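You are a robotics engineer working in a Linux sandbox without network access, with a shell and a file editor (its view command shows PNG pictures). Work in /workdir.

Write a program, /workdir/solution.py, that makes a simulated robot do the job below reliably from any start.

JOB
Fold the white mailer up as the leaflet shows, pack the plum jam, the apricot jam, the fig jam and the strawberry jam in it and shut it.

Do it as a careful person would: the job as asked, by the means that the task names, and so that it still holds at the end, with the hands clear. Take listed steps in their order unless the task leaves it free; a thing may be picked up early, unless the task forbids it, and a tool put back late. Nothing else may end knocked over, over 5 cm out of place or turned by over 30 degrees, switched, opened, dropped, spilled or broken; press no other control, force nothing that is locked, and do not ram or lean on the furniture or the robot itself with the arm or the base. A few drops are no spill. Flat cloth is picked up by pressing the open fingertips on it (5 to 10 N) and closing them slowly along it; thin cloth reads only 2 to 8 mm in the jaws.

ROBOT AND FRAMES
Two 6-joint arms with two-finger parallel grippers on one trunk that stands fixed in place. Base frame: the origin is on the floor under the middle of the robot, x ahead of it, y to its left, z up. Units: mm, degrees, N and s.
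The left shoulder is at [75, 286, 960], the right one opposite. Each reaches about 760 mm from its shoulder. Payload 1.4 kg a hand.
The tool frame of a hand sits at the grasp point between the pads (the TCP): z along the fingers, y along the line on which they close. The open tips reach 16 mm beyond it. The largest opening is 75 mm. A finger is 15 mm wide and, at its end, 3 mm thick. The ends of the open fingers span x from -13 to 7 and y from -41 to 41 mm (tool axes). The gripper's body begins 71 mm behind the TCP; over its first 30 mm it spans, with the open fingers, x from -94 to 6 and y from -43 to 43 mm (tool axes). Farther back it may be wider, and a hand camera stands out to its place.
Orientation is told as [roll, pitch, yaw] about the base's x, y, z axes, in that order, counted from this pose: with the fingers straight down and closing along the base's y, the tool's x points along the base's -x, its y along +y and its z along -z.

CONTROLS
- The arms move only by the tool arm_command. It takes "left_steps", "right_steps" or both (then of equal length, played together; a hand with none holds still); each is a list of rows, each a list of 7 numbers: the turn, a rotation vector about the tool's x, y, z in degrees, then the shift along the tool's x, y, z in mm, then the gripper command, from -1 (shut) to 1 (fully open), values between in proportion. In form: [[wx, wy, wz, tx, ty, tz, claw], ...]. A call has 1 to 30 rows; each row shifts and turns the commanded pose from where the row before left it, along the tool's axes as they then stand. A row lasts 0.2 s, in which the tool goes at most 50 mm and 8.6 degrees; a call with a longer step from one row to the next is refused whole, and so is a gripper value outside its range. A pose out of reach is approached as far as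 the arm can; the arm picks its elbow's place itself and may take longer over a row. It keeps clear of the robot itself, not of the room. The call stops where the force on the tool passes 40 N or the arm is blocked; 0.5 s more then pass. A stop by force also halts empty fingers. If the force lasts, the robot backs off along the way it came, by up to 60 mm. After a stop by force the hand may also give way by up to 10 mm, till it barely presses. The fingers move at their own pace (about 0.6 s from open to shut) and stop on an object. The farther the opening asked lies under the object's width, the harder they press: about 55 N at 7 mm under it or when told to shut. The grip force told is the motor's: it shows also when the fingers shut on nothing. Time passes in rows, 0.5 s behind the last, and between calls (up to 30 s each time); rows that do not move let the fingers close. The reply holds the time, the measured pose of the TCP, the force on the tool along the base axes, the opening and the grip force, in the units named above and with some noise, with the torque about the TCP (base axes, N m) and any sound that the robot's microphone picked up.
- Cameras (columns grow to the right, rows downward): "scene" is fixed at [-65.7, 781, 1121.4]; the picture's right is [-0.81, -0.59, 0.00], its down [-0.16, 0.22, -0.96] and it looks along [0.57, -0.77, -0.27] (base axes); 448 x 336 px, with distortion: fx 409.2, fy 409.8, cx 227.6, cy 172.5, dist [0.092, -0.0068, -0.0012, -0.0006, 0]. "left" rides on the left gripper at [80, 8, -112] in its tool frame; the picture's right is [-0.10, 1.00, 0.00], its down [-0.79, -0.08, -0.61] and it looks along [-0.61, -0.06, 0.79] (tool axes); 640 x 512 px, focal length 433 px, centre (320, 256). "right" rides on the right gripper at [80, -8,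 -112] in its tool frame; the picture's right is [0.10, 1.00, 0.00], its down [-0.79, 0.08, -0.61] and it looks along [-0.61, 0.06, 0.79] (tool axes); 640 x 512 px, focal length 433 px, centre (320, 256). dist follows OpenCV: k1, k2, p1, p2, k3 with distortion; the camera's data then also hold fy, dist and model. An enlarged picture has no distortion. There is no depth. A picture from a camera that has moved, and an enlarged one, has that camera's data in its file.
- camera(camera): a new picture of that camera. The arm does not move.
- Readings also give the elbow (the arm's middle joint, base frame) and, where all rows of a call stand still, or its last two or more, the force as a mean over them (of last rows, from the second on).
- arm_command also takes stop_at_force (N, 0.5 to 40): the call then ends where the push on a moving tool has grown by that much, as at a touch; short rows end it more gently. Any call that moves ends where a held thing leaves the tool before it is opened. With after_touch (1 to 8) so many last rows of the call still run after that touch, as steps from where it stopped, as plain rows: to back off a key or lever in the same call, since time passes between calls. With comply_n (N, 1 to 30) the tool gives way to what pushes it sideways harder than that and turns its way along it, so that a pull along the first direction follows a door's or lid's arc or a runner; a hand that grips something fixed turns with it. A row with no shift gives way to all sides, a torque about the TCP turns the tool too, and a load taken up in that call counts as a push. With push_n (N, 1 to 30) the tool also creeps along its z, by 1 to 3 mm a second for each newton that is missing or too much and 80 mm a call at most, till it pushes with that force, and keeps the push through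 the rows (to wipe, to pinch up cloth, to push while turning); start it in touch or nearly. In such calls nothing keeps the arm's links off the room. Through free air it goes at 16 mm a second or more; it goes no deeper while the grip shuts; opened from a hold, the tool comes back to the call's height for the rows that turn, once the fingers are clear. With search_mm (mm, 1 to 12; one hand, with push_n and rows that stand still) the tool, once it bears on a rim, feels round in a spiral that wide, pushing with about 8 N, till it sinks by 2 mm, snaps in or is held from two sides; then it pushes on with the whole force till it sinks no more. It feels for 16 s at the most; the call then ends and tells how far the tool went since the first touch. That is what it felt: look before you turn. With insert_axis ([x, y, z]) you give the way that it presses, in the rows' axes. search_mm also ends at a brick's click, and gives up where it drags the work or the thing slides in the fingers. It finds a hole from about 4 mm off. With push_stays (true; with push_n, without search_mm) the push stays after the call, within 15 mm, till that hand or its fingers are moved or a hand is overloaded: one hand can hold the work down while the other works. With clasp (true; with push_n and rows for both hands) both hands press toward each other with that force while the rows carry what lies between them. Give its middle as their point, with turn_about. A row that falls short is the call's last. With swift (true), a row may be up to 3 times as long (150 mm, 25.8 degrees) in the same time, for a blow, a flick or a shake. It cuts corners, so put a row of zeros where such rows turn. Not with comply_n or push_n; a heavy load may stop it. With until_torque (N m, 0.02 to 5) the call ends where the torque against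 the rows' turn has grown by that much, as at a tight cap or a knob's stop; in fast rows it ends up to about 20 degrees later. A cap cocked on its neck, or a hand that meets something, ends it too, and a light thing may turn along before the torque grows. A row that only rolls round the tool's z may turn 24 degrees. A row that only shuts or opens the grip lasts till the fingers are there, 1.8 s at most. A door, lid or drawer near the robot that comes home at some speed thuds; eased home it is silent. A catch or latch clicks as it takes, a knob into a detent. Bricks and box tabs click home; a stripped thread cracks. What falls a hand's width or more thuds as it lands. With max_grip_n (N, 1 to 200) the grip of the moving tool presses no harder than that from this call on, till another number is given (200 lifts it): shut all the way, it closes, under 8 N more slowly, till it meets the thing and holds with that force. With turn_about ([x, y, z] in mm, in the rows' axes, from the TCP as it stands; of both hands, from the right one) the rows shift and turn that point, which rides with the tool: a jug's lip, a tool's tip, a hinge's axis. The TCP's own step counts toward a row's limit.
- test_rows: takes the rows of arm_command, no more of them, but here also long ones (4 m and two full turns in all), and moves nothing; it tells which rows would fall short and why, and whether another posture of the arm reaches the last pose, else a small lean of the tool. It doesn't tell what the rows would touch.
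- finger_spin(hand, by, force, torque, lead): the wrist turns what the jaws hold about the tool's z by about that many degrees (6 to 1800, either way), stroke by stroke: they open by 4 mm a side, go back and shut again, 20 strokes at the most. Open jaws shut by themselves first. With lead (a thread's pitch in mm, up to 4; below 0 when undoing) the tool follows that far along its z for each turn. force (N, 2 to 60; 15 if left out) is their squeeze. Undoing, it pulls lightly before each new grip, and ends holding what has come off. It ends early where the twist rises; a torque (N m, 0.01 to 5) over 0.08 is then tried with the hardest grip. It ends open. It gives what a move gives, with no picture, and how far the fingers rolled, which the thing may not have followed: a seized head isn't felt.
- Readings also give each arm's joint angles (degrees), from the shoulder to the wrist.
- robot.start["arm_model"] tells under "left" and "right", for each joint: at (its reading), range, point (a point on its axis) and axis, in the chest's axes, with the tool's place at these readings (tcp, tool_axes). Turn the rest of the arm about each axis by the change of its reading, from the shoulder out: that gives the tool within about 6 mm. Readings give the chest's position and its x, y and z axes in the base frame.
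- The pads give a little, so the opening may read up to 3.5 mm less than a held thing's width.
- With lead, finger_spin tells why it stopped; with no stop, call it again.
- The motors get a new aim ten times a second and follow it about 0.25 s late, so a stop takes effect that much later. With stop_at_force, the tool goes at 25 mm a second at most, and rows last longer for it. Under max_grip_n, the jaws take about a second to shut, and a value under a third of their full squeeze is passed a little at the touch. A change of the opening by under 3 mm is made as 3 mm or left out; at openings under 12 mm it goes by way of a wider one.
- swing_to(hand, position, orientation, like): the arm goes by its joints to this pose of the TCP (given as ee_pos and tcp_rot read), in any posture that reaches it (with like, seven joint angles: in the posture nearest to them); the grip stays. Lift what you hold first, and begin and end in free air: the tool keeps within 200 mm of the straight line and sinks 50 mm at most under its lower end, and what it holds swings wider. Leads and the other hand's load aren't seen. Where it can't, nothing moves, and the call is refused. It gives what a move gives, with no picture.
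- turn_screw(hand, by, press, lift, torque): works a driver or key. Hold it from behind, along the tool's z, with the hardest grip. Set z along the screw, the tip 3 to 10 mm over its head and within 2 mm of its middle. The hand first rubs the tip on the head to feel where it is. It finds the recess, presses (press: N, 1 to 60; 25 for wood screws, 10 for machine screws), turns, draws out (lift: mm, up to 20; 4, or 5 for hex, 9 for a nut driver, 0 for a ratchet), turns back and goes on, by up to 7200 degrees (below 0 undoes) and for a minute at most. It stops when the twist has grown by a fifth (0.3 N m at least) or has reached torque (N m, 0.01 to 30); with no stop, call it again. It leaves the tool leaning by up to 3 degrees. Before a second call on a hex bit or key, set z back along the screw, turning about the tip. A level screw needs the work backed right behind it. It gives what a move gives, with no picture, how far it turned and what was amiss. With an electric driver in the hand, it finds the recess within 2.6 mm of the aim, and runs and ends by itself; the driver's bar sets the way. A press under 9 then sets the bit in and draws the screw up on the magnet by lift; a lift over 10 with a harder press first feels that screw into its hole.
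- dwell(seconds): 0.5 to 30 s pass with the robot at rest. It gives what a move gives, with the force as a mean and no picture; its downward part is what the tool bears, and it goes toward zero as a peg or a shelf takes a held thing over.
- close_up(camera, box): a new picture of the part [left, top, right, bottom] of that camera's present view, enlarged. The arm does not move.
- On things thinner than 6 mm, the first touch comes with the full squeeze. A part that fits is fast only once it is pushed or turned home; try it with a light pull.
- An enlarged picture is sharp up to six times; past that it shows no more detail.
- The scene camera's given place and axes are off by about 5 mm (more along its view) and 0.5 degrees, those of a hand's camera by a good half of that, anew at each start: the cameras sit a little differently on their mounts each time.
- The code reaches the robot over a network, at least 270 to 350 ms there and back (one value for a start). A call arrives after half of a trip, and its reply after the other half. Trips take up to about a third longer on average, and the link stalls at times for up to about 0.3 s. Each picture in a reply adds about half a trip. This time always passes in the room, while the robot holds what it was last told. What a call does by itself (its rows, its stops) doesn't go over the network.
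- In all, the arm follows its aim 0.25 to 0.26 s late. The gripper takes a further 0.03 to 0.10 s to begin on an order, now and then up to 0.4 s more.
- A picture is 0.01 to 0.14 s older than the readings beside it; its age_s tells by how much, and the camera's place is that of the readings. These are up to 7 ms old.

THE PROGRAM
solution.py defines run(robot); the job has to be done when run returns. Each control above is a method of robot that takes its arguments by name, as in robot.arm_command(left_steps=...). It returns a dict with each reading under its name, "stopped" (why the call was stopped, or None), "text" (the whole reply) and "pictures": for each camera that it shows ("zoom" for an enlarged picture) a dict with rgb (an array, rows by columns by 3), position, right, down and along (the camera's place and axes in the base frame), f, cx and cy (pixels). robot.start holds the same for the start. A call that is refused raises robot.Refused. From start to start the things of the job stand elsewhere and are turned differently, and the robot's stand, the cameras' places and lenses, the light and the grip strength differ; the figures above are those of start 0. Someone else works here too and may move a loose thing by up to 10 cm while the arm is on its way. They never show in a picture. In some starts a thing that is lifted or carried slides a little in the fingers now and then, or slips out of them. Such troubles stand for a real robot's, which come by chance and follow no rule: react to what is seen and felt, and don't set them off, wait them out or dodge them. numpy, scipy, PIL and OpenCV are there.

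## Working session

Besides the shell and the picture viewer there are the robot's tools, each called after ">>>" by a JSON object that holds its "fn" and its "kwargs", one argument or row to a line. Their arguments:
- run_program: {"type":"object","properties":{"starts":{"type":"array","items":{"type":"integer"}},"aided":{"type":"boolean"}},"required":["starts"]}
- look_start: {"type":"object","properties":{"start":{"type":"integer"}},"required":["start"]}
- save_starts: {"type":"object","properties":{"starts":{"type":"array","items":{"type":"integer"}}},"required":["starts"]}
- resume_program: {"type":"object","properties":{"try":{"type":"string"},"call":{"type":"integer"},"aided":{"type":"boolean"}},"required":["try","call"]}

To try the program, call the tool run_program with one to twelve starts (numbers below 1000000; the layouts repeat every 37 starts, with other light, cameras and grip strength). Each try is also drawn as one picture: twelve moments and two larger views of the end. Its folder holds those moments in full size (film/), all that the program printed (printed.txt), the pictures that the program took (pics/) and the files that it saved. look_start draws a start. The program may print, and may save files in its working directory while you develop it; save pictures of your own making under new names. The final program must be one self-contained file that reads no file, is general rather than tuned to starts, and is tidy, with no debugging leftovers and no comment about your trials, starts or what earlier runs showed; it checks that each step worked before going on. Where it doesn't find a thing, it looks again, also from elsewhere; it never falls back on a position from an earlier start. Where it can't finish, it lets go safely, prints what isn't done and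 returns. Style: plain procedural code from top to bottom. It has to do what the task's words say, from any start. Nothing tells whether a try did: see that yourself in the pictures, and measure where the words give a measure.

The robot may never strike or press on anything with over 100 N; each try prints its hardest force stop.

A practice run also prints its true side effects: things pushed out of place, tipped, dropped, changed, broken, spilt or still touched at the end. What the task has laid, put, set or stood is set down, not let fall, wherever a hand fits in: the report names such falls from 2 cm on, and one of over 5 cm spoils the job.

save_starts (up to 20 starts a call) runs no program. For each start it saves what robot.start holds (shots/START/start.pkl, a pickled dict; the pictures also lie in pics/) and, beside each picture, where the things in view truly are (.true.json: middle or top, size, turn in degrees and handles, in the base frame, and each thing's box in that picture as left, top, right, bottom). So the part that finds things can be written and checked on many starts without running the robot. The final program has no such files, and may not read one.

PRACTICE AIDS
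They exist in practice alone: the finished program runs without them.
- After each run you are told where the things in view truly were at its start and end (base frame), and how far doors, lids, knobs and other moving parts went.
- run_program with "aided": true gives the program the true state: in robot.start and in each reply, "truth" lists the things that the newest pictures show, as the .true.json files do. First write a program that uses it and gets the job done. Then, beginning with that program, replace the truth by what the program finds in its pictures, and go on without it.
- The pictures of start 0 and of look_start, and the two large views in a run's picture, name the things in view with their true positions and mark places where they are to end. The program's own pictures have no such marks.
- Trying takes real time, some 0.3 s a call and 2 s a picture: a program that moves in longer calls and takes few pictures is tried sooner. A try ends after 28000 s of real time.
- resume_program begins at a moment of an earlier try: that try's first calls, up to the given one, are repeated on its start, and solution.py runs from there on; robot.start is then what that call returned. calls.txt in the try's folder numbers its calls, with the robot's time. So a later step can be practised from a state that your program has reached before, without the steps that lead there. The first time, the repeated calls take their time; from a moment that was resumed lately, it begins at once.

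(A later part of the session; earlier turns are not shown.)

```bash
cd /workdir; cat src/a_geo.py src/b_card.py
```

```text
"""Folds a roll-end mailer from its flat blank, packs four jars of jam in it and shuts it.

Units are mm, degrees and N. A pose is a pair (TCP position, tool axes).
"""
import re
from functools import partial
from itertools import product
from types import SimpleNamespace

import cv2
import numpy as np
from scipy.spatial.distance import cdist

TABLE = 770.0
SIDE = {'left': 1, 'right': -1}
OTHER = {'left': 'right', 'right': 'left'}
UP = np.array([0.0, 0.0, 1.0])
S = SimpleNamespace()


class Upset(Exception):
    """A stroke went wrong and can be tried again."""


class Unfinished(Exception):
    """A step of the job could not be done."""


# ---------------------------------------------------------------- geometry

def sin(angle):
    return np.sin(np.radians(angle))


def cos(angle):
    return np.cos(np.radians(angle))


def rot(vector):
    return cv2.Rodrigues(np.radians(np.asarray(vector, float)))[0]


def cross(a, b):
    return np.array([a[1] * b[2] - a[2] * b[1], a[2] * b[0] - a[0] * b[2], a[0] * b[1] - a[1] * b[0]])


def rot_vector(R):
    return np.degrees(cv2.Rodrigues(R)[0][:, 0])


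def heading(azimuth):
    return np.array([cos(azimuth), sin(azimuth), 0.0])


def wrapped(angle):
    return (angle + 180.0) % 360.0 - 180.0


def tool_axes(yaw, toward=0.0, lean=0.0):
    """The tool points down, is turned by yaw, then leans till its fingers point toward an azimuth."""
    return rot(lean * heading(toward - 90)) @ rot(yaw * UP) @ np.diag([-1.0, 1.0, -1.0])


def roll_pitch_yaw(R):
    M = R @ tool_axes(0)
    return np.degrees([np.arctan2(M[2, 1], M[2, 2]), -np.arcsin(M[2, 0]), np.arctan2(M[1, 0], M[0, 0])])


# ---------------------------------------------------------------- the arms

JOINT_LOW = np.array([-148.0, -88, 2, -88, 2, -118])
JOINT_HIGH = np.array([173.0, 118, 175, 88, 178, 118])
JOINT_STIFFNESS = np.array([300.0, 330, 260, 14, 14, 8])    # N m / rad, motor and gears together
MOTOR_GIVE = np.array([0.12, 0.12, 0.15, 3.7, 4.3, 6.3])     # degrees / N m
FRICTION_LAG = np.array([0.08, 0.18, 0.25, 0.6, 0.4, 0.25])
TIP = 16.0
FINGER_BALLS = np.array([(1, 2, 11, 5), (-4, 3, -3, 8), (-2, 5, -18, 8), (-18, 5, -18, 8), (-6, 9, -38, 12), (-30, 9, -38, 12),
                         (-8, 12, -55, 14), (-48, 12, -55, 14)], float)
BODY_BALLS = np.array([(x, y, -81, 15) for x in (-79, -56, -32, -9) for y in (-28, 0, 28)]
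                      + [(x, y, -82, 11) for x in (-58, -27) for y in (-49, 49)] + [(-44, 0, z, 30) for z in (-115, -150, -185)]
                      + [(15, 3, -133, 8), (45, 6, -126, 8), (80, 8, -112, 19)], float)
FINGERS = 2 * len(FINGER_BALLS)


def joints_for(hand, p, R):
    """The joint angles of a pose, and the reach that is to spare there."""
    s = SIDE[hand]
    z = R[:, 2]
    wrist = p - 166.3 * z - 44.0 * R[:, 0] - [60, 300 * s, 960]
    azimuth = np.arctan2(wrist[1], wrist[0])
    out = heading(np.degrees(azimuth))
    pitch = np.arctan2(-z[2], z @ out)
    swing = np.arcsin(np.clip(z @ cross(UP, out), -1, 1))
    back = -(out * np.sin(pitch) + UP * np.cos(pitch))
    roll = np.arctan2(cross(back, R[:, 0]) @ z, back @ R[:, 0])
    r, h = wrist @ out - 20 - 74 * np.cos(pitch), wrist[2] + 74 * np.sin(pitch)
    upper, fore = 264.0, 252.24
    d = np.clip(np.hypot(r, h), 30, upper + fore - 1e-6)
    shoulder = np.arctan2(r, h) - np.arccos((upper ** 2 + d ** 2 - fore ** 2) / (2 * upper * d))
    elbow = np.pi - np.arccos((upper ** 2 + fore ** 2 - d ** 2) / (2 * upper * fore)) + np.arctan2(60, 245)
    q = [-s * azimuth, shoulder, elbow, pitch - shoulder - elbow + np.pi / 2, np.pi / 2 + s * swing, -s * roll]
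    return np.degrees(q), upper + fore - np.hypot(r, h)


def margin(hand, p, R):
    q, spare = joints_for(hand, p, R)
    return min(np.min(q - JOINT_LOW), np.min(JOINT_HIGH - q), spare)


def chain(hand, q):
    """The pose at these joint angles, with each joint's axis and a point on it."""
    s = SIDE[hand]
    offsets = ([60, 300 * s, 960], [20, 0, 0], [0, 0, 264], [245, 0, 60], [74, 0, 0], [0, 0, 0])
    own_axes = ([0, 0, -s], [0, 1, 0], [0, 1, 0], [0, 1, 0], [0, 0, s], [-s, 0, 0])
    p, A, points, axes = np.zeros(3), np.eye(3), [], []
    for offset, axis, angle in zip(offsets, np.array(own_axes, float), q - [0, 0, 90, 0, 90, 0]):
        p = p + A @ offset
        points.append(p)
        axes.append(A @ axis)
        A = A @ rot(axis * angle)
    R = A @ [[0, 0, 1], [0, 1, 0], [-1, 0, 0]]
    return p + R @ [44, 0, 166.3], R, np.array(points), np.array(axes)


def torques(points, axes, at, force):
    """The joint torques in N m that a force at a point gives."""
    return np.sum(axes * np.cross(at - points, force), axis=1) / 1000


def gravity(hand, q):
    p, R, points, axes = chain(hand, q)
    masses = ((1.0, points[2], 1), (0.8, points[3], 2), (0.4, points[4], 3), (0.7, p + R @ [-44, 0, -100], 5))
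    return sum(torques(points, axes, at, -9.81 * m * UP) * (np.arange(6) <= last) for m, at, last in masses)


def bulk(hand, p, R, opening):
    """Rows of (x, y, z, radius): balls that fill the fingers, then the gripper and its camera, then the forearm."""
    finger = FINGER_BALLS + [0, opening / 2, 0, 0]
    own = np.r_[finger, finger * [1, -1, 1, 1], BODY_BALLS * [1, SIDE[hand], 1, 1]]
    elbow, wrist, knuckle = chain(hand, joints_for(hand, p, R)[0])[2][2:5]
    arm = np.r_[np.linspace(knuckle, wrist, 3), np.linspace(wrist, elbow, 7)[1:]]
    return np.r_[np.c_[p + own[:, :3] @ R.T, own[:, 3]], np.c_[arm, np.full(len(arm), 35.0)]]


def outward(hand, point):
    """The azimuth from the arm's foot to a point."""
    return np.degrees(np.arctan2(point[1] - 300 * SIDE[hand], point[0] - 60))


# ---------------------------------------------------------------- the mailer
# Its own frame: u runs from the front wall to the lid, v to the left, z up, from the middle of the floor.

CARD = 2.8


def mirrored(points, su=1, sv=1):
    return [(su * u, sv * v) for u, v in points]


def symmetric(half):
    return half + mirrored(half[::-1], sv=-1)


def die_line():
    """For each panel its parent, a point on its crease, the way it lies from there, and its outline."""
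    notch = [(-120 + 10.5 * cos(a), 10.5 * sin(a)) for a in (15, 45, 70, 90)]
    corner = [(265 + 22 * sin(a), 49.5 + 22 * cos(a)) for a in (0, 22, 45, 68, 90)]
    ear = [(59, 84.8), (59, 132), (63, 136.3), (100, 136.3), (114.3, 113), (117, 84.8)]
    wing = [(122, 76.7), (123.5, 89), (131, 102), (145, 115), (169, 128.5), (203, 128.5), (222, 76.7)]
    panels = {
        'floor': (None, (0, 0), (0, 0), symmetric([(-57.5, 88.2), (57.5, 88.2)])),
        'front': ('floor', (-57.5, 0), (-1, 0), symmetric(notch + [(-120, 84.8), (-57.5, 84.8)])),
        'back': ('floor', (57.5, 0), (1, 0), symmetric([(57.5, 84.5), (120.5, 84.5)])),
        'lid': ('back', (120.5, 0), (1, 0), symmetric([(120.5, 76.7), (231, 76.7)])),
        'tuck': ('lid', (231, 0), (1, 0), symmetric([(231, 71.5)] + corner))}
    strips = (('outer', [(57.5, 88.2), (57.5, 151.3)]), ('top', [(53.8, 151.3), (53.5, 158)]),
              ('inner', [(53.5, 158), (50.5, 216), (40, 216), (38, 219), (20, 219), (18, 216)]))
    for s in (1, -1):
        parent = 'floor'
        for name, half in strips:
            panels[name, s] = (parent, (0, half[0][1] * s), (0, s), mirrored(half + mirrored(half[::-1], -1), sv=s))
            parent = (name, s)
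        panels['front ear', s] = ('front', (0, 84.8 * s), (0, s), mirrored(ear, -1, s))
        panels['back ear', s] = ('back', (0, 84.8 * s), (0, s), mirrored(ear, 1, s))
        panels['wing', s] = ('lid', (0, 76.7 * s), (0, s), mirrored(wing, 1, s))
    return panels


PANELS = die_line()
CREASES = list(PANELS)[1:]
SLOTS = [mirrored([(18, 79.5), (18, 83.5), (41, 83.5), (41, 79.5)], su, sv) for su in (1, -1) for sv in (1, -1)]


def panel_frames(folds):
    """For each panel (R, t), which take (u, v, height over the card's mid-plane) into the mailer's frame."""
    frames = {'floor': (np.eye(3), CARD / 2 * UP)}
    for name in CREASES:
        parent, at, way, _ = PANELS[name]
        R, t = frames[parent]
        Q, at = rot(np.array([way[1], -way[0], 0.0]) * folds.get(name, 0.0)), np.array([*at, 0.0])
        frames[name] = (R @ Q, t + R @ (at - Q @ at))
    return frames


def family(name):
    """The numbers of a panel and of all that hang on it."""
    return [list(PANELS).index(name)] + [k for child in CREASES if PANELS[child][0] == name for k in family(child)]


def within(outline, point):
    return cv2.pointPolygonTest(np.float32(outline), (float(point[0]), float(point[1])), False) >= 0


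def edge_samples(step=5.0):
    """Rows of (panel number, u, v, outward normal, whether it is a cut edge) along every panel's outline."""
    rows = []
    for k, (name, (_, _, _, outline)) in enumerate(PANELS.items()):
        for ring in [outline] + (SLOTS if name == 'floor' else []):
            corners = np.array(ring, float)
            for a, b in zip(corners, np.roll(corners, -1, axis=0)):
                length = np.linalg.norm(b - a)
                if length < step:
                    continue
                normal = np.array([b[1] - a[1], a[0] - b[0]]) / length
                if within(ring, (a + b) / 2 + 0.3 * normal) == (ring is outline):
                    normal = -normal
                for share in (np.arange(length // step) + 0.5) / (length // step):
                    point = a + (b - a) * share
                    joined = ring is outline and any(within(p[3], point + 0.4 * normal) for p in PANELS.values())
                    rows.append([k, *point, *normal, not joined])
    return np.array(rows)


def panel_raster():
    """The panel number at each half millimetre of the blank, from u = -130 and v = -230; 255 is air."""
    raster = np.full((920, 860), 255, np.uint8)
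    for k, outline in [*enumerate(p[3] for p in PANELS.values()), *((255, slot) for slot in SLOTS)]:
        cv2.fillPoly(raster, [np.int32(np.round((np.array(outline) + [130, 230]) * 2))], k)
    return raster


EDGES = edge_samples()
RASTER = panel_raster()
SPOTS = np.array([(RASTER[row, column], column / 2 - 130, row / 2 - 230) for row in range(0, 920, 20) for column in range(0, 860, 20)
                  if RASTER[row, column] < 255] + EDGES[::2, :3].tolist())
```

```bash
cd /workdir; cat src/e_find.py; cat dev/jdata.py; cat dev/views.py
```

```text
# ---------------------------------------------------------------- finding things

JAR_TOP = TABLE + 52
LID_RADIUS = 19.5
LIKELY = [(420, 200), (420, 320), (400, 70), (520, 200), (320, 200)]
SURVEY = [(0, 0, 15, 310), (70, 0, 20, 290), (-70, 0, 20, 290), (0, 0, 35, 290), (60, 80, 25, 290), (-60, -80, 25, 290), (0, 0, 0, 330)]


def vantage(hand, target, yaw, toward, lean, distance):
    """The way point from which the camera sees the target just beyond the fingertips, or nearly; angles count from outward."""
    azimuth = outward(hand, target)
    R = tool_axes(azimuth + yaw, azimuth + toward, lean)
    for nearer in range(0, 160, 20):
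        p = target - nearer * heading(azimuth) - R @ (np.array([80, 0, -111]) + distance * np.array([-0.44, 0, 0.9]))
        if margin(hand, p, R) > 4 and room(hand, aim((p, R), 75), card_points(S.x), other_hand(hand), 0) > 15:
            return aim((p, R), 75)
    return None


def views_of(hand, target, postures):
    """Takes a picture of the target from each of these postures that can be had."""
    for posture in postures:
        point = vantage(hand, target, *posture)
        if point is not None:
            go(hand, point, rest=2)
            yield look(hand)


def follow(view):
    """Fits a view near the estimate, or farther off in case the mailer has been moved."""
    return best_fit(view, [(S.x[BOX], 20, 6), (S.x[BOX], 60, 12), (S.x[BOX], 135, 30)])


def see(view):
    """Follows the mailer in a view after it has been handled."""
    doubt(BOX, (4, 4, 1.5))
    for name, k in FOLD.items():
        if abs(fold(name)) > 10 and name not in S.locked:
            S.P[k, k] = max(S.P[k, k], 2.5 ** 2)
    return follow(view)


def survey(hand, names=()):
    """Looks from above, and then from elsewhere, till the mailer and the angles of these creases have been seen."""
    if OTHER[hand] not in S.holding:
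        park(OTHER[hand])
    for view in views_of(hand, world([40, 0, 20]), SURVEY):
        if see(view) and all(spread(name) < 5 for name in names):
            return
    raise Upset('the mailer cannot be made out')


def check(hand, angles):
    """Sees what a stroke has made of these creases, which should now be near these angles."""
    for name, angle in angles.items():
        expect(FOLD[name], angle, 30)
    if not see(look(hand)) or any(spread(name) > 5 for name in angles):
        survey(hand, angles)


def approach(hand, start):
    """Goes to where a stroke starts, and makes sure from there that the mailer is where it was planned for."""
    if OTHER[hand] not in S.holding:
        park(OTHER[hand])
    planned = start()
    go(hand, planned, rest=2)
    if not see(look(hand)):
        survey(hand)
        go(hand, start())
    if np.linalg.norm(start().p - planned.p) > 25:
        raise Upset('the mailer has been moved')


def locate(targets):
    """Looks for the mailer at these places, whichever way it may lie, and takes the way that two views bear out best."""
    park('right')
    for target in targets:
        views = list(views_of('left', np.array([*target, TABLE]), [(0, 0, 5, 370), (70, 0, 15, 350)]))
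        x, P, found = S.x, S.P, [(60, S.x, S.P)]
        for azimuth in range(0, 360 * bool(views), 40):
            S.x, S.P = x.copy(), P.copy()
            expect(BOX, (*target, azimuth), (200, 200, 90))
            if fit_view(views[0], 170, 20) > 0.5 and all(fit_view(view, 40, 8) > 0.5 for view in views[1:]):
                found.append((sum(support(S.x, view) for view in views), S.x, S.P))
        _, S.x, S.P = max(found, key=lambda fit: fit[0])
        if S.x is not x:
            S.x[BOX[2]] = wrapped(S.x[BOX[2]])
            return
    raise Unfinished('the mailer was not found')


def calibrate(hand):
    """Learns the arm's errors by looking at the flat blank in several postures."""
    middle = world([20, 0, 0])
    middle[0] = np.clip(middle[0], 380, 450)
    if hand == 'left':
        postures = [(80, 0, 15, 240), (60, 90, 25, 240), (0, -90, 25, 240), (-80, 0, 10, 260), (-70, -90, 20, 220), (0, 90, 25, 220),
                    (0, 180, 10, 240), (0, 0, 25, 240)]
    else:
        middle[1] = min(middle[1] - 50, 200)
        postures = [(0, 0, 20, 300), (-90, 0, 30, 240), (-90, 0, 42, 220), (-50, 20, 35, 240), (50, -20, 35, 240), (90, 0, 38, 240)]
    park(OTHER[hand])
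    views = [view for view in views_of(hand, middle, postures) if follow(view)]
    if len(views) < 3:
        raise Unfinished(f'the {hand} camera does not show the blank')
    fit_fingertips(views)


def table_edge_in(view):
    """The x of the farthest line across the bare table at which the colour changes for good, or 0 if there is none."""
    xs = np.arange(120.0, S.x[BOX[0]] - 40, 2)
    x, y = np.meshgrid(xs, np.arange(-500.0, 700, 4))
    grid = np.dstack([x, y, np.full_like(x, TABLE)])
    bare = cdist(grid.reshape(-1, 3), card_points(S.x)[::3]).min(axis=1).reshape(x.shape) > 16
    pixels = project(view, camera_pose(S.x, view), grid)
    tones, seen = sample(view.tones, pixels) / [0.35, 0.2], bare & (sample(view.clear, pixels) > 0.99)
    steps = [np.abs(np.roll(tones, k, axis=1) - np.roll(tones, -k, axis=1)).max(axis=2) for k in (2, 4)]
    seen = np.roll(seen, 4, axis=1) & np.roll(seen, -4, axis=1)
    shares = np.sum(np.clip(np.min(steps, axis=0), 0, 1) * seen, axis=0) / np.maximum(seen.sum(axis=0), 35)
    return xs[4:-4][shares[4:-4] > 0.85].max(initial=0)


def find_table_edge():
    """The x of the table's near edge, looked for on both sides of the blank."""
    edges = []
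    for hand, s in SIDE.items():
        park(OTHER[hand])
        for x, yaw in ((230, 90), (310, 70)):
            target = np.array([x, S.x[BOX[1]] + 150 if s > 0 else -130, TABLE])
            edges += map(table_edge_in, views_of(hand, target, [(s * yaw, 0, 5, 320)]))
    return max(edges, default=0) or card_points(S.x)[:, 0].min() + 30


def lid_scores(view, middle, half, cell):
    """For a grid in the plane of the jars' lids, how much each place looks like the middle of an even, yellow disc."""
    rim = int(30 / cell)
    steps = np.arange(-int(half / cell) - rim, int(half / cell) + rim + 1) * cell
    x, y = np.meshgrid(middle[0] + steps, middle[1] + steps)
    pixels = project(view, camera_pose(S.x, view), np.dstack([x, y, np.full_like(x, JAR_TOP)]))
    colours = cv2.GaussianBlur(np.log(sample(view.rgb.astype(np.float32), pixels) + 12), (0, 0), 0.7)
    seen = np.float32(sample(view.clear, pixels) > 0.99)

    def ring(image, radius, azimuth):
        column, row = rim + np.int32(np.round(radius / cell * heading(azimuth)[:2]))
        return image[row:row + len(steps) - 2 * rim, column:column + len(steps) - 2 * rim]

    yellow, edge, yellower = colours @ np.float32([-0.7, 1, -0.3]), 0, 0
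    for azimuth in range(0, 360, 12):
        core, inside, outside = (ring(colours, LID_RADIUS + d, azimuth) for d in (-8, -3, 2))
        shown = ring(seen, LID_RADIUS, azimuth) / 30
        edge += shown * (np.minimum(np.abs(inside - outside).max(axis=2) / 0.15, 1) - np.minimum(np.abs(inside - core).max(axis=2) / 0.3, 1))
        yellower += shown * np.clip((ring(yellow, LID_RADIUS - 6, azimuth) - ring(yellow, LID_RADIUS + 6, azimuth)) / 0.06, -1, 1)
    return cv2.GaussianBlur(edge * np.clip(yellower + 0.3, 0, 1), (0, 0), 1 / cell), np.dstack([x, y])[rim:-rim, rim:-rim]


def lids_in(view, middle, half, cell=1.5, least=0.42):
    """The middles of the jars' lids that a view shows, the clearest first."""
    scores, grid = lid_scores(view, middle, half, cell)
    lids = []
    while scores.max() > least:
        lids.append(grid[np.unravel_index(scores.argmax(), scores.shape)])
        scores[np.linalg.norm(grid - lids[-1], axis=2) < 40] = 0
    return lids


def in_mailer(lid):
    origin, A = box_frame(S.x)
    return np.all(np.abs((lid - origin[:2]) @ A[:2, :2]) < [55, 80])


def find_jars(count):
    """Looks over the right half of the table till it has seen this many jars standing outside the mailer."""
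    park('left')
    S.jars = []
    for posture in ((0, 0, 0, 300), (50, 0, 15, 300), (-50, 0, 15, 300)):
        for place in ((500, -200), (450, -320), (500, -70), (600, -200), (420, 20)):
            for view in views_of('right', np.array([*place, JAR_TOP]), [posture]):
                for lid in lids_in(view, place, 270):
                    if not in_mailer(lid) and all(np.linalg.norm(lid - jar) > 40 for jar in S.jars):
                        S.jars.append(lid)
                if len(S.jars) >= count:
                    return
    raise Unfinished(f'only {len(S.jars)} of {count} jars were found')


def tray_under(jars):
    """The middle and the axes of the square tray on which the four jars stand."""
    sides = [complex(*(a - b)) for a, b in product(jars, jars) if 60 < np.linalg.norm(a - b) < 100]
    return np.array([*np.mean(jars, axis=0), TABLE]), rot(np.angle(sum(side ** 4 for side in sides), deg=True) / 4 * UP)


"""dataset of views in which lids were looked for"""
import sys,re; sys.path.insert(0,'/workdir/dev')
from views import *
def dataset():
    out=[];seen=set()
    for f in sorted(glob.glob('/workdir/runs/[0-9]*/log.txt'),reverse=True):
        d=f[:-7]; k=int(d.split('start')[1][:-1])
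        for n in re.findall(r'^  lids (\d+)',open(f).read(),re.M):
            p=d+f'v{int(n):03d}.pkl'
            if os.path.exists(p) and p not in seen: seen.add(p); out.append((k,int(n),p))
    return out
def truth_lids(tb,T):
    R=rot((S.x[BOX[2]]-tb[2])*UP*0)[:2,:2]
    return np.array([(np.array(t['centre'][:2])-tb[:2])@R.T+S.x[BOX[:2]] for n,t in T.items() if n.endswith(' jam') and 'centre' in t and t['centre'][2]<805]).reshape(-1,2)
if __name__=='__main__':
    ims={}
    for k,n,p in dataset():
        if k not in ims:
            v,tb,tf,T=load(p); L=truth_lids(tb,T)
            if not len(L): continue
            c=project(v,camera_pose(S.x,v),np.array([[*L.mean(0),JAR_TOP-15]]))[0]
            im=cv2.getRectSubPix(v.rgb,(240,200),tuple(map(float,c))); cv2.putText(im,str(k),(5,25),0,.8,(255,0,0),2); ims[k]=im
    sheet([ims[k] for k in sorted(ims)],6,240); print(len(dataset()))
"""montage of saved views: views.py cols width overlay files..."""
import sys,pickle,glob,os
exec(''.join(open(f).read() for f in sorted(glob.glob('/workdir/src/[a-y]_*.py'))))
def load(f):
    d,x,P,tb,tf,T=pickle.load(open(f,'rb'))
    S.x,S.P=x,P
    d.setdefault('other',np.zeros((0,4)))
    return prepared(SimpleNamespace(**d)),tb,tf,T
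def overlay(v,label=''):
    im=v.rgb[:400].copy(); e=outline(S.x,v)
    if len(e.at):
        c=contrast_along(v,e,np.arange(-2,2.1)).max(1)
        for a,n,k in zip(e.at,e.normal,c): cv2.line(im,tuple(np.int32(a*8+.5)),tuple(np.int32((a+4*n)*8+.5)),(0,160,0) if k>.35 else (255,0,0),2,cv2.LINE_AA,3)
    cv2.putText(im,label,(5,25),0,.8,(0,0,255),2); return im
def sheet(ims,cols,w,out='/workdir/pics/m.png'):
    ims=[cv2.resize(i,(w,int(i.shape[0]*w/i.shape[1])),interpolation=cv2.INTER_AREA) for i in ims]
    while len(ims)%cols: ims.append(ims[0]*0)
    cv2.imwrite(out,np.vstack([np.hstack(ims[k:k+cols]) for k in range(0,len(ims),cols)])[...,::-1])
if __name__=='__main__':
    ims=[]
    for f in sys.argv[3:]:
        v=load(f)[0]; im=v.rgb[:420].copy(); cv2.putText(im,os.path.basename(f)[:-4]+v.hand[0],(5,25),0,.9,(255,0,0),2); ims.append(im)
    sheet(ims,int(sys.argv[1]),int(sys.argv[2]))
```

```bash
cd /workdir; cat src/c_est.py
```

```text
# ---------------------------------------------------------------- what is known, and how well
# One vector S.x with its covariance S.P holds, for each arm, how the true joints differ from their readings and
# how the camera sits; then the mailer's place on the table and the angle of each crease.

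OFFSET, FLEX, SLACK, LAG, PLAY, MOUNT = (np.arange(a, b) for a, b in ((0, 6), (6, 10), (10, 12), (12, 18), (18, 24), (24, 30)))
ARM = {'left': np.arange(30), 'right': 30 + np.arange(30)}
BOX = 60 + np.arange(3)
FOLD = {name: 63 + k for k, name in enumerate(CREASES)}
PLAY_SPREAD = 0.22
ARM_SPREAD = np.r_[[1.5, 2, 2, 2, 2, 2], [0.15, 0.3, 0.6, 0.6], [0.4, 0.4], [0.25] + [0.1] * 5, [PLAY_SPREAD] * 6,
                   [2.5, 2, 3, 0.3, 0.3, 0.3]]


def begin_estimate():
    S.x = np.zeros(63 + len(CREASES))
    S.x[BOX] = 420, 200, 0
    S.P = np.diag(np.r_[ARM_SPREAD, ARM_SPREAD, [200, 200, 90], np.zeros(len(CREASES))] ** 2)


def expect(index, value, spread):
    """Replaces what was known about these numbers."""
    S.x[index] = value
    S.P[index, :] = 0
    S.P[:, index] = 0
    S.P[index, index] = np.square(spread)


def doubt(index, spread):
    S.P[index, index] += np.square(spread)


def folds(x):
    return {name: x[k] for name, k in FOLD.items()}


def fold(name):
    return S.x[FOLD[name]]


def spread(name):
    return np.sqrt(S.P[FOLD[name], FOLD[name]])


def box_frame(x):
    return np.array([*x[BOX[:2]], TABLE]), rot(x[BOX[2]] * UP)


def world(point):
    origin, A = box_frame(S.x)
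    return origin + np.asarray(point, float) @ A.T


def joint_error(x, hand, load, way):
    """True minus read joint angles, under these gravity torques and after moving this way."""
    a = x[ARM[hand]]
    return (a[OFFSET] + a[PLAY] + a[LAG] * way + np.r_[0, a[FLEX], 0] * load
            + np.r_[0, 0, 0, a[SLACK], 0] * np.tanh(load / 0.1))


def read_joints(hand):
    roll, pitch, yaw = S.reading[hand + '_tcp_rot']
    R = rot([0, 0, yaw]) @ rot([0, pitch, 0]) @ rot([roll, 0, 0]) @ tool_axes(0)
    return joints_for(hand, np.array(S.reading[hand + '_ee_pos'], float), R)[0]


def true_pose(hand):
    q = read_joints(hand)
    return chain(hand, q + joint_error(S.x, hand, gravity(hand, q), S.way[hand]))[:2]


def fingertips(hand):
    p, R = true_pose(hand)
    return p + TIP * R[:, 2]


def gap(hand):
    return S.reading[hand + '_finger_gap']


def update(residuals, prior, free, scale, noise):
    """Moves S.x to where it best explains residuals(x), outliers aside; returns the covariance there."""
    mean, P = prior
    free = free[np.diag(P)[free] > 1e-8]
    for _ in range(2):
        r = residuals(S.x)
        J = np.zeros((len(r), len(mean)))
        for k in free:
            x = S.x.copy()
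            x[k] += 0.01
            J[:, k] = (residuals(x) - r) / 0.01
        weighted = J.T / (noise ** 2 * (1 + (r / scale) ** 2))
        posterior = np.linalg.solve(np.eye(len(mean)) + P @ weighted @ J, P)
        S.x = mean + posterior @ weighted @ (J @ (S.x - mean) - r)
    return (posterior + posterior.T) / 2


# ---------------------------------------------------------------- pictures

FINGER = np.array([(x, y, z) for z, back, thick in ((16, -4, 3), (-11, -23, 7), (-37, -42, 18), (-51, -58, 25), (-62, -75, 25))
                   for x in (back, 6) for y in (0, thick)], float)


def camera_mount(x, hand):
    """The camera's place and its right, down and along axes in the tool's frame."""
    s = SIDE[hand]
    along = np.array([-0.6095, -0.0597 * s, 0.7906])
    right = np.array([-0.0975 * s, 0.9952, 0.0])
    a = x[ARM[hand]][MOUNT]
    return a[:3] + [80, 7.85 * s, -111.45], rot(a[3:]) @ np.column_stack([right, np.cross(along, right), along])


def camera_pose(x, view):
    p, R = chain(view.hand, view.q + joint_error(x, view.hand, view.load, view.way))[:2]
    place, axes = camera_mount(x, view.hand)
    return p + R @ place, R @ axes


def project(view, camera, points):
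    local = (points - camera[0]) @ camera[1]
    return view.centre + view.f * local[..., :2] / np.maximum(local[..., 2:], 1.0)


def rays(view, camera, pixels):
    flat = (pixels - view.centre) / view.f
    return np.concatenate([flat, np.ones_like(flat[..., :1])], axis=-1) @ camera[1].T


def sample(image, pixels):
    """The image's values at these pixels, zero beyond its border."""
    pixels = np.float32(pixels)
    if not len(pixels):
        return np.zeros(pixels.shape[:-1] + image.shape[2:])
    values = cv2.remap(image, pixels.reshape(len(pixels), -1, 2), None, cv2.INTER_LINEAR)
    return values.reshape(pixels.shape[:-1] + image.shape[2:])


def make_view(hand, picture):
    """A hand camera's picture with the state of the arms."""
    q, other = read_joints(hand), OTHER[hand]
    return prepared(SimpleNamespace(hand=hand, q=q, load=gravity(hand, q), way=S.way[hand].copy(), gap=gap(hand), rgb=picture['rgb'],
                                    f=picture['f'], centre=np.array([picture['cx'], picture['cy']]) - 0.5,
                                    other=bulk(other, *true_pose(other), gap(other))))


def prepared(view):
    """Adds to a view where neither hand hides anything, and its log brightness and warmth."""
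    view.clear = np.ones(view.rgb.shape[:2], np.float32)
    view.clear[385:] = 0
    for s in (1, -1):
        finger = project(view, camera_mount(S.x, view.hand), (FINGER + [0, view.gap / 2, 0]) * [1, s, 1])
        for k in range(0, len(FINGER) - 4, 4):
            cv2.fillConvexPoly(view.clear, cv2.convexHull(np.int32(finger[k:k + 8])), 0)
    camera = camera_pose(S.x, view)
    for ball, pixel in zip(view.other, project(view, camera, view.other[:, :3])):
        depth = (ball[:3] - camera[0]) @ camera[1][:, 2]
        if depth > 40:
            cv2.circle(view.clear, np.int32(pixel).tolist(), int((ball[3] + 4) * view.f / depth), 0, -1)
    view.clear = cv2.erode(view.clear, np.ones((15, 15)), borderValue=0)
    logs = np.log(cv2.GaussianBlur(view.rgb.astype(np.float32), (0, 0), 0.7) + 12)
    bright = logs.mean(axis=2)
    view.tones = np.dstack([bright - np.percentile(bright[:385], 92), logs[..., 0] - logs[..., 2]])
    return view


def look(hand):
    return make_view(hand, S.robot.camera(camera=hand)['pictures'][hand])


def fit_fingertips(views):
    """Finds how the camera sits on its gripper from where the open fingertips show in these views."""
    view = views[0]
    grey = np.percentile([v.rgb.mean(axis=2) for v in views], 70, axis=0).astype(np.float32)
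    tips = np.array([[5.7, s * (view.gap / 2 + 2), 15.6] for s in (1, -1)])
    seen = []
    for u, v in np.int32(project(view, camera_mount(S.x, view.hand), tips)) - 25:
        patch = cv2.resize(grey[v:v + 60, u:u + 50], None, fx=4, fy=4)
        dark = patch < (np.percentile(patch[-30:], 10) + np.median(patch[:40])) / 2
        labels = cv2.connectedComponents(np.uint8(dark))[1]
        rows, columns = np.nonzero(labels == np.bincount(labels[-8:][dark[-8:]], minlength=1).argmax())
        seen.append([u + columns[rows < rows.min() + 10].mean() / 4 - 0.4, v + rows.min() / 4 - 0.5])
    S.P = update(lambda x: (project(view, camera_mount(x, view.hand), tips) - seen).ravel(),
                 (S.x, S.P), ARM[view.hand][MOUNT], 25, 1.0)


def panel_poses(x):
    origin, A = box_frame(x)
    frames = panel_frames(folds(x))
    return np.array([A @ frames[name][0] for name in PANELS]), np.array([origin + A @ frames[name][1] for name in PANELS])


def on_panels(poses, panel, points):
    return np.einsum('nij,nj->ni', poses[0][panel], points) + poses[1][panel]


def first_panel(poses, eye, directions):
    """For each ray the number of the panel that it meets first, or -1, and how far along the ray that is."""
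    starts = np.einsum('kj,kji->ki', eye - poses[1], poses[0])[:, None]
    along = directions @ poses[0]
    depth = -starts[..., 2] / np.where(np.abs(along[..., 2]) < 1e-9, 1e-9, along[..., 2])
    cell = np.int32(np.clip((starts[..., :2] + depth[..., None] * along[..., :2] + [130.25, 230.25]) * 2, 0, [859, 919]))
    depth[(RASTER[cell[..., 1], cell[..., 0]] != np.arange(len(PANELS))[:, None]) | (depth < 0)] = np.inf
    return np.where(np.isfinite(depth.min(axis=0)), depth.argmin(axis=0), -1), depth.min(axis=0)


def outline(x, view, whole=False):
    """The places where the view should show white card end, at the table or at a brown cut edge.

    Each has its panel, its point there, its pixel and the picture's direction away from the white.
    With whole, those that the gripper hides or that lie beyond the picture are kept.
    """
    camera, poses = camera_pose(x, view), panel_poses(x)
    panel, cut = EDGES[:, 0].astype(int), EDGES[:, 5] > 0
    facing = np.sign(np.sum((camera[0] - poses[1]) * poses[0][:, :, 2], axis=1))
    near = np.c_[EDGES[:, 1:3], facing[panel] * CARD / 2]
    far, outward = near * [1, 1, -1], np.c_[EDGES[:, 3:5], np.zeros(len(EDGES))]

    def pixels(points):
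        return project(view, camera, on_panels(poses, panel, points))

    def first(at):
        return first_panel(poses, camera[0], rays(view, camera, at))

    at, behind = pixels(near), pixels(far)
    normal = (pixels(near + np.cross(outward, UP)) - at)[:, ::-1] * [1, -1]
    normal /= np.linalg.norm(normal, axis=1, keepdims=True) + 1e-9
    normal *= np.sign(np.sum(normal * (pixels(near + outward) - at), axis=1, keepdims=True))
    stripe = cut & (np.sum((behind - at) * normal, axis=1) > 1.5)
    depth = (on_panels(poses, panel, near) - camera[0]) @ camera[1][:, 2]
    middle = (at + behind) / 2
    shown = (depth > 30) & (first(middle)[1] > depth - 1.5)
    inside, inside_depth = first(middle - 4 * normal)
    outside, outside_depth = first(np.where(stripe[:, None], behind, middle) + 4 * normal)
    own = shown & (inside == panel) & (stripe & (outside_depth > depth - 6) | (outside < 0))
    beyond = shown & stripe & (outside >= 0) & (outside_depth > depth + 6)
    panel, points = np.r_[panel[own], panel[beyond]], np.r_[near[own], far[beyond]]
    at, normal = np.r_[at[own], behind[beyond]], np.r_[normal[own], -normal[beyond]]
    use = whole | (sample(view.clear, at) > 0.99)
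    return SimpleNamespace(panel=panel[use], points=points[use], at=at[use], normal=normal[use])


def contrast(view, at, normal):
    """How much the picture turns from white to brown or dark across these places; 1 is a clear edge."""
    (bright, warm), (bright_out, warm_out) = (np.moveaxis(sample(view.tones, at + d * normal), -1, 0) for d in (-1.5, 1.5))
    white = np.clip((0.55 - np.minimum(warm, sample(view.tones, at - 3.5 * normal)[..., 1])) / 0.2, 0, 1) * np.clip((bright + 1.3) / 0.4, 0, 1)
    return white * np.maximum((warm_out - warm) / 0.25 + np.clip(bright - bright_out - 0.1, 0, 0.5), 0)


def contrast_along(view, edges, steps):
    normal = edges.normal[:, None]
    return contrast(view, edges.at[:, None] + steps[:, None] * normal, normal)


def support(x, view):
    """How well the view bears this state out: outline that shows counts for it, outline that does not against it."""
    edges = outline(x, view)
    if not len(edges.at):
        return 0.0
    steps = np.arange(-3.0, 3.1)
    return np.sum((np.minimum(contrast_along(view, edges, steps), 1) * (1 - 0.1 * np.abs(steps))).max(axis=1) - 0.35)


def search_pose(view, span, turn):
    """The mailer's pose, within span and turn of the estimate, whose outline the view shows best."""
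    camera, edges = camera_pose(S.x, view), outline(S.x, view, whole=True)
    origin = box_frame(S.x)[0]
    points = on_panels(panel_poses(S.x), edges.panel, edges.points) - origin
    bins = np.degrees(np.arctan2(edges.normal[:, 1], edges.normal[:, 0]))
    pixels = np.dstack(np.meshgrid(np.arange(0.0, 640), np.arange(0.0, 386)))
    maps = [np.minimum(contrast(view, pixels, heading(a)[:2]), 1) * view.clear[:386] for a in range(0, 360, 30)]
    best = np.zeros(3)
    for cell, spans, turns in ((span / 9, span, turn), (span / 30, span / 6, min(span / 15, turn))):
        blur = int(cell * view.f / np.linalg.norm(origin - camera[0])) // 2 * 2 + 3
        wide = np.pad([(cv2.blur(cv2.dilate(m, np.ones((blur, blur))), (blur, blur)) - 0.35) * view.clear[:386] for m in maps],
                      ((0, 0), (1, 1), (1, 1)))
        shifts = best[:2] + np.reshape(np.meshgrid(*[np.arange(-spans, spans + 0.01, cell)] * 2), (2, -1)).T
        results = []
        for angle in best[2] + np.linspace(-turns, turns, 2 * int(turns / cell * 2.5) + 1):
            at = project(view, camera, origin + points @ rot(angle * UP).T + np.c_[shifts, np.zeros(len(shifts))][:, None])
            at = np.int32(np.clip(at + 1.5, 0, [641, 387]))
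            scores = wide[np.int32(np.round((bins - angle) / 30)) % 12, at[..., 1], at[..., 0]].sum(axis=1)
            scores -= 6 * (np.sum(shifts ** 2, axis=1) / span ** 2 + (angle / turn) ** 2)
            results.append((scores.max(), *shifts[scores.argmax()], angle))
        best = np.array(max(results)[1:])
    return S.x[BOX] + best


def search_fold(view, k, mean, spread):
    """The angle of one crease that the view bears out best."""
    def score(angle):
        x = S.x.copy()
        x[k] = angle
        return support(x, view) - ((angle - mean) / spread) ** 2

    reach = min(3 * spread, 110)
    angles = mean + np.linspace(-reach, reach, 2 * int(reach / 2.5) + 1)
    return max(np.minimum(angles, 92) if k == FOLD['lid'] else angles, key=score)


def match_edges(view, reach):
    """Finds the mailer's outline within reach pixels of where it should be."""
    edges = outline(S.x, view)
    edges.tried = edges.panel
    if len(edges.at) < 15:
        return None
    steps = np.arange(-reach - 0.5, reach + 0.51, 0.5)
    line = contrast_along(view, edges, steps)
    k, rows = (np.minimum(line, 1.5) + 0.1 * line - 0.3 * np.abs(steps) / reach)[:, 1:-1].argmax(axis=1) + 1, np.arange(len(line))
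    before, peak, after = line[rows, k - 1], line[rows, k], line[rows, k + 1]
    offset = steps[k] + 0.25 * np.clip((before - after) / np.minimum(before - 2 * peak + after, -1e-6), -2, 2)
    edges.at += offset[:, None] * edges.normal
    for name in ('panel', 'points', 'at', 'normal'):
        setattr(edges, name, getattr(edges, name)[peak > 0.35])
    return edges if len(edges.at) >= 12 else None


def edge_residuals(x, view, edges):
    at = project(view, camera_pose(x, view), on_panels(panel_poses(x), edges.panel, edges.points))
    return np.sum((at - edges.at) * edges.normal, axis=1)


def jump_to(view, pose, free):
    """Moves the estimate till the view shows the mailer as at this pose; returns the prior that goes with that.

    Where the errors of the arm cannot explain so long a jump, the mailer has been moved.
    """
    corners = np.array([[u, v, z] for u in (-80, 120) for v in (-120, 120) for z in (0.0, 60.0)])

    def corner_places(x):
        (origin, A), (eye, axes) = box_frame(x), camera_pose(x, view)
        return ((origin + corners @ A.T - eye) @ axes).ravel()

    mean, P = S.x, S.P.copy()
    found = mean.copy()
    found[BOX] = pose
    for moved in (False, True):
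        S.x = found
        P[BOX, BOX] += moved * np.square([60.0, 60.0, 15.0])
        update(lambda x: corner_places(x) - corner_places(found), (mean, P), free, 1e3, 2.0)
        jump = (S.x - mean)[free]
        if jump @ np.linalg.pinv(P[np.ix_(free, free)]) @ jump < 25:
            break
    return mean, P


def fit_view(view, span=20.0, turn=6.0):
    """Refines the estimate by one view, searching within span and turn of it.

    Returns the share of the outline in view that fits. A crease that was in doubt stays so unless its panel fits.
    """
    free = np.r_[ARM[view.hand], BOX, list(FOLD.values())]
    unsure = [name for name in CREASES if spread(name) > 3]
    rough = bool(np.diag(S.P)[ARM[view.hand][OFFSET]][3:].sum() > 9)
    mean, P = prior = jump_to(view, search_pose(view, span, turn), free)
    for reach in (30, 24, 18, 14) * rough + (10, 6, 3):
        edges = match_edges(view, reach)
        if edges is None:
            return 0.0
        S.P = update(lambda x: edge_residuals(x, view, edges), prior, free, max(reach / 3, 1.2), max(reach / 2, 2.5))
        for k in [FOLD[name] for name in unsure if reach == 10]:
            S.x[k] = search_fold(view, k, mean[k], np.sqrt(P[k, k]))
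    fitting = edges.panel[np.abs(edge_residuals(S.x, view, edges)) < 2]
    for name in unsure:
        k = FOLD[name]
        if np.isin(fitting, family(name)).sum() < max(5, 0.4 * np.isin(edges.tried, family(name)).sum()):
            expect(k, mean[k], np.sqrt(P[k, k]))
    return len(fitting) / max(len(edges.tried), 40)


def best_fit(view, searches):
    """Fits a view by one (start, span, turn) after another till it fits well, and tells whether it does.

    The wider a search is, the better its fit has to be to count.
    """
    x, P = S.x, S.P
    best = (0.4, x, P)
    for start, span, turn in searches:
        S.x, S.P = x.copy(), P.copy()
        S.x[BOX] = start
        share = fit_view(view, span, turn)
        if share > best[0] + 0.17 * (span > 20):
            best = (share, S.x, S.P)
        if best[0] > 0.6:
            break
    S.x, S.P = best[1:]
    return S.x is not x
```

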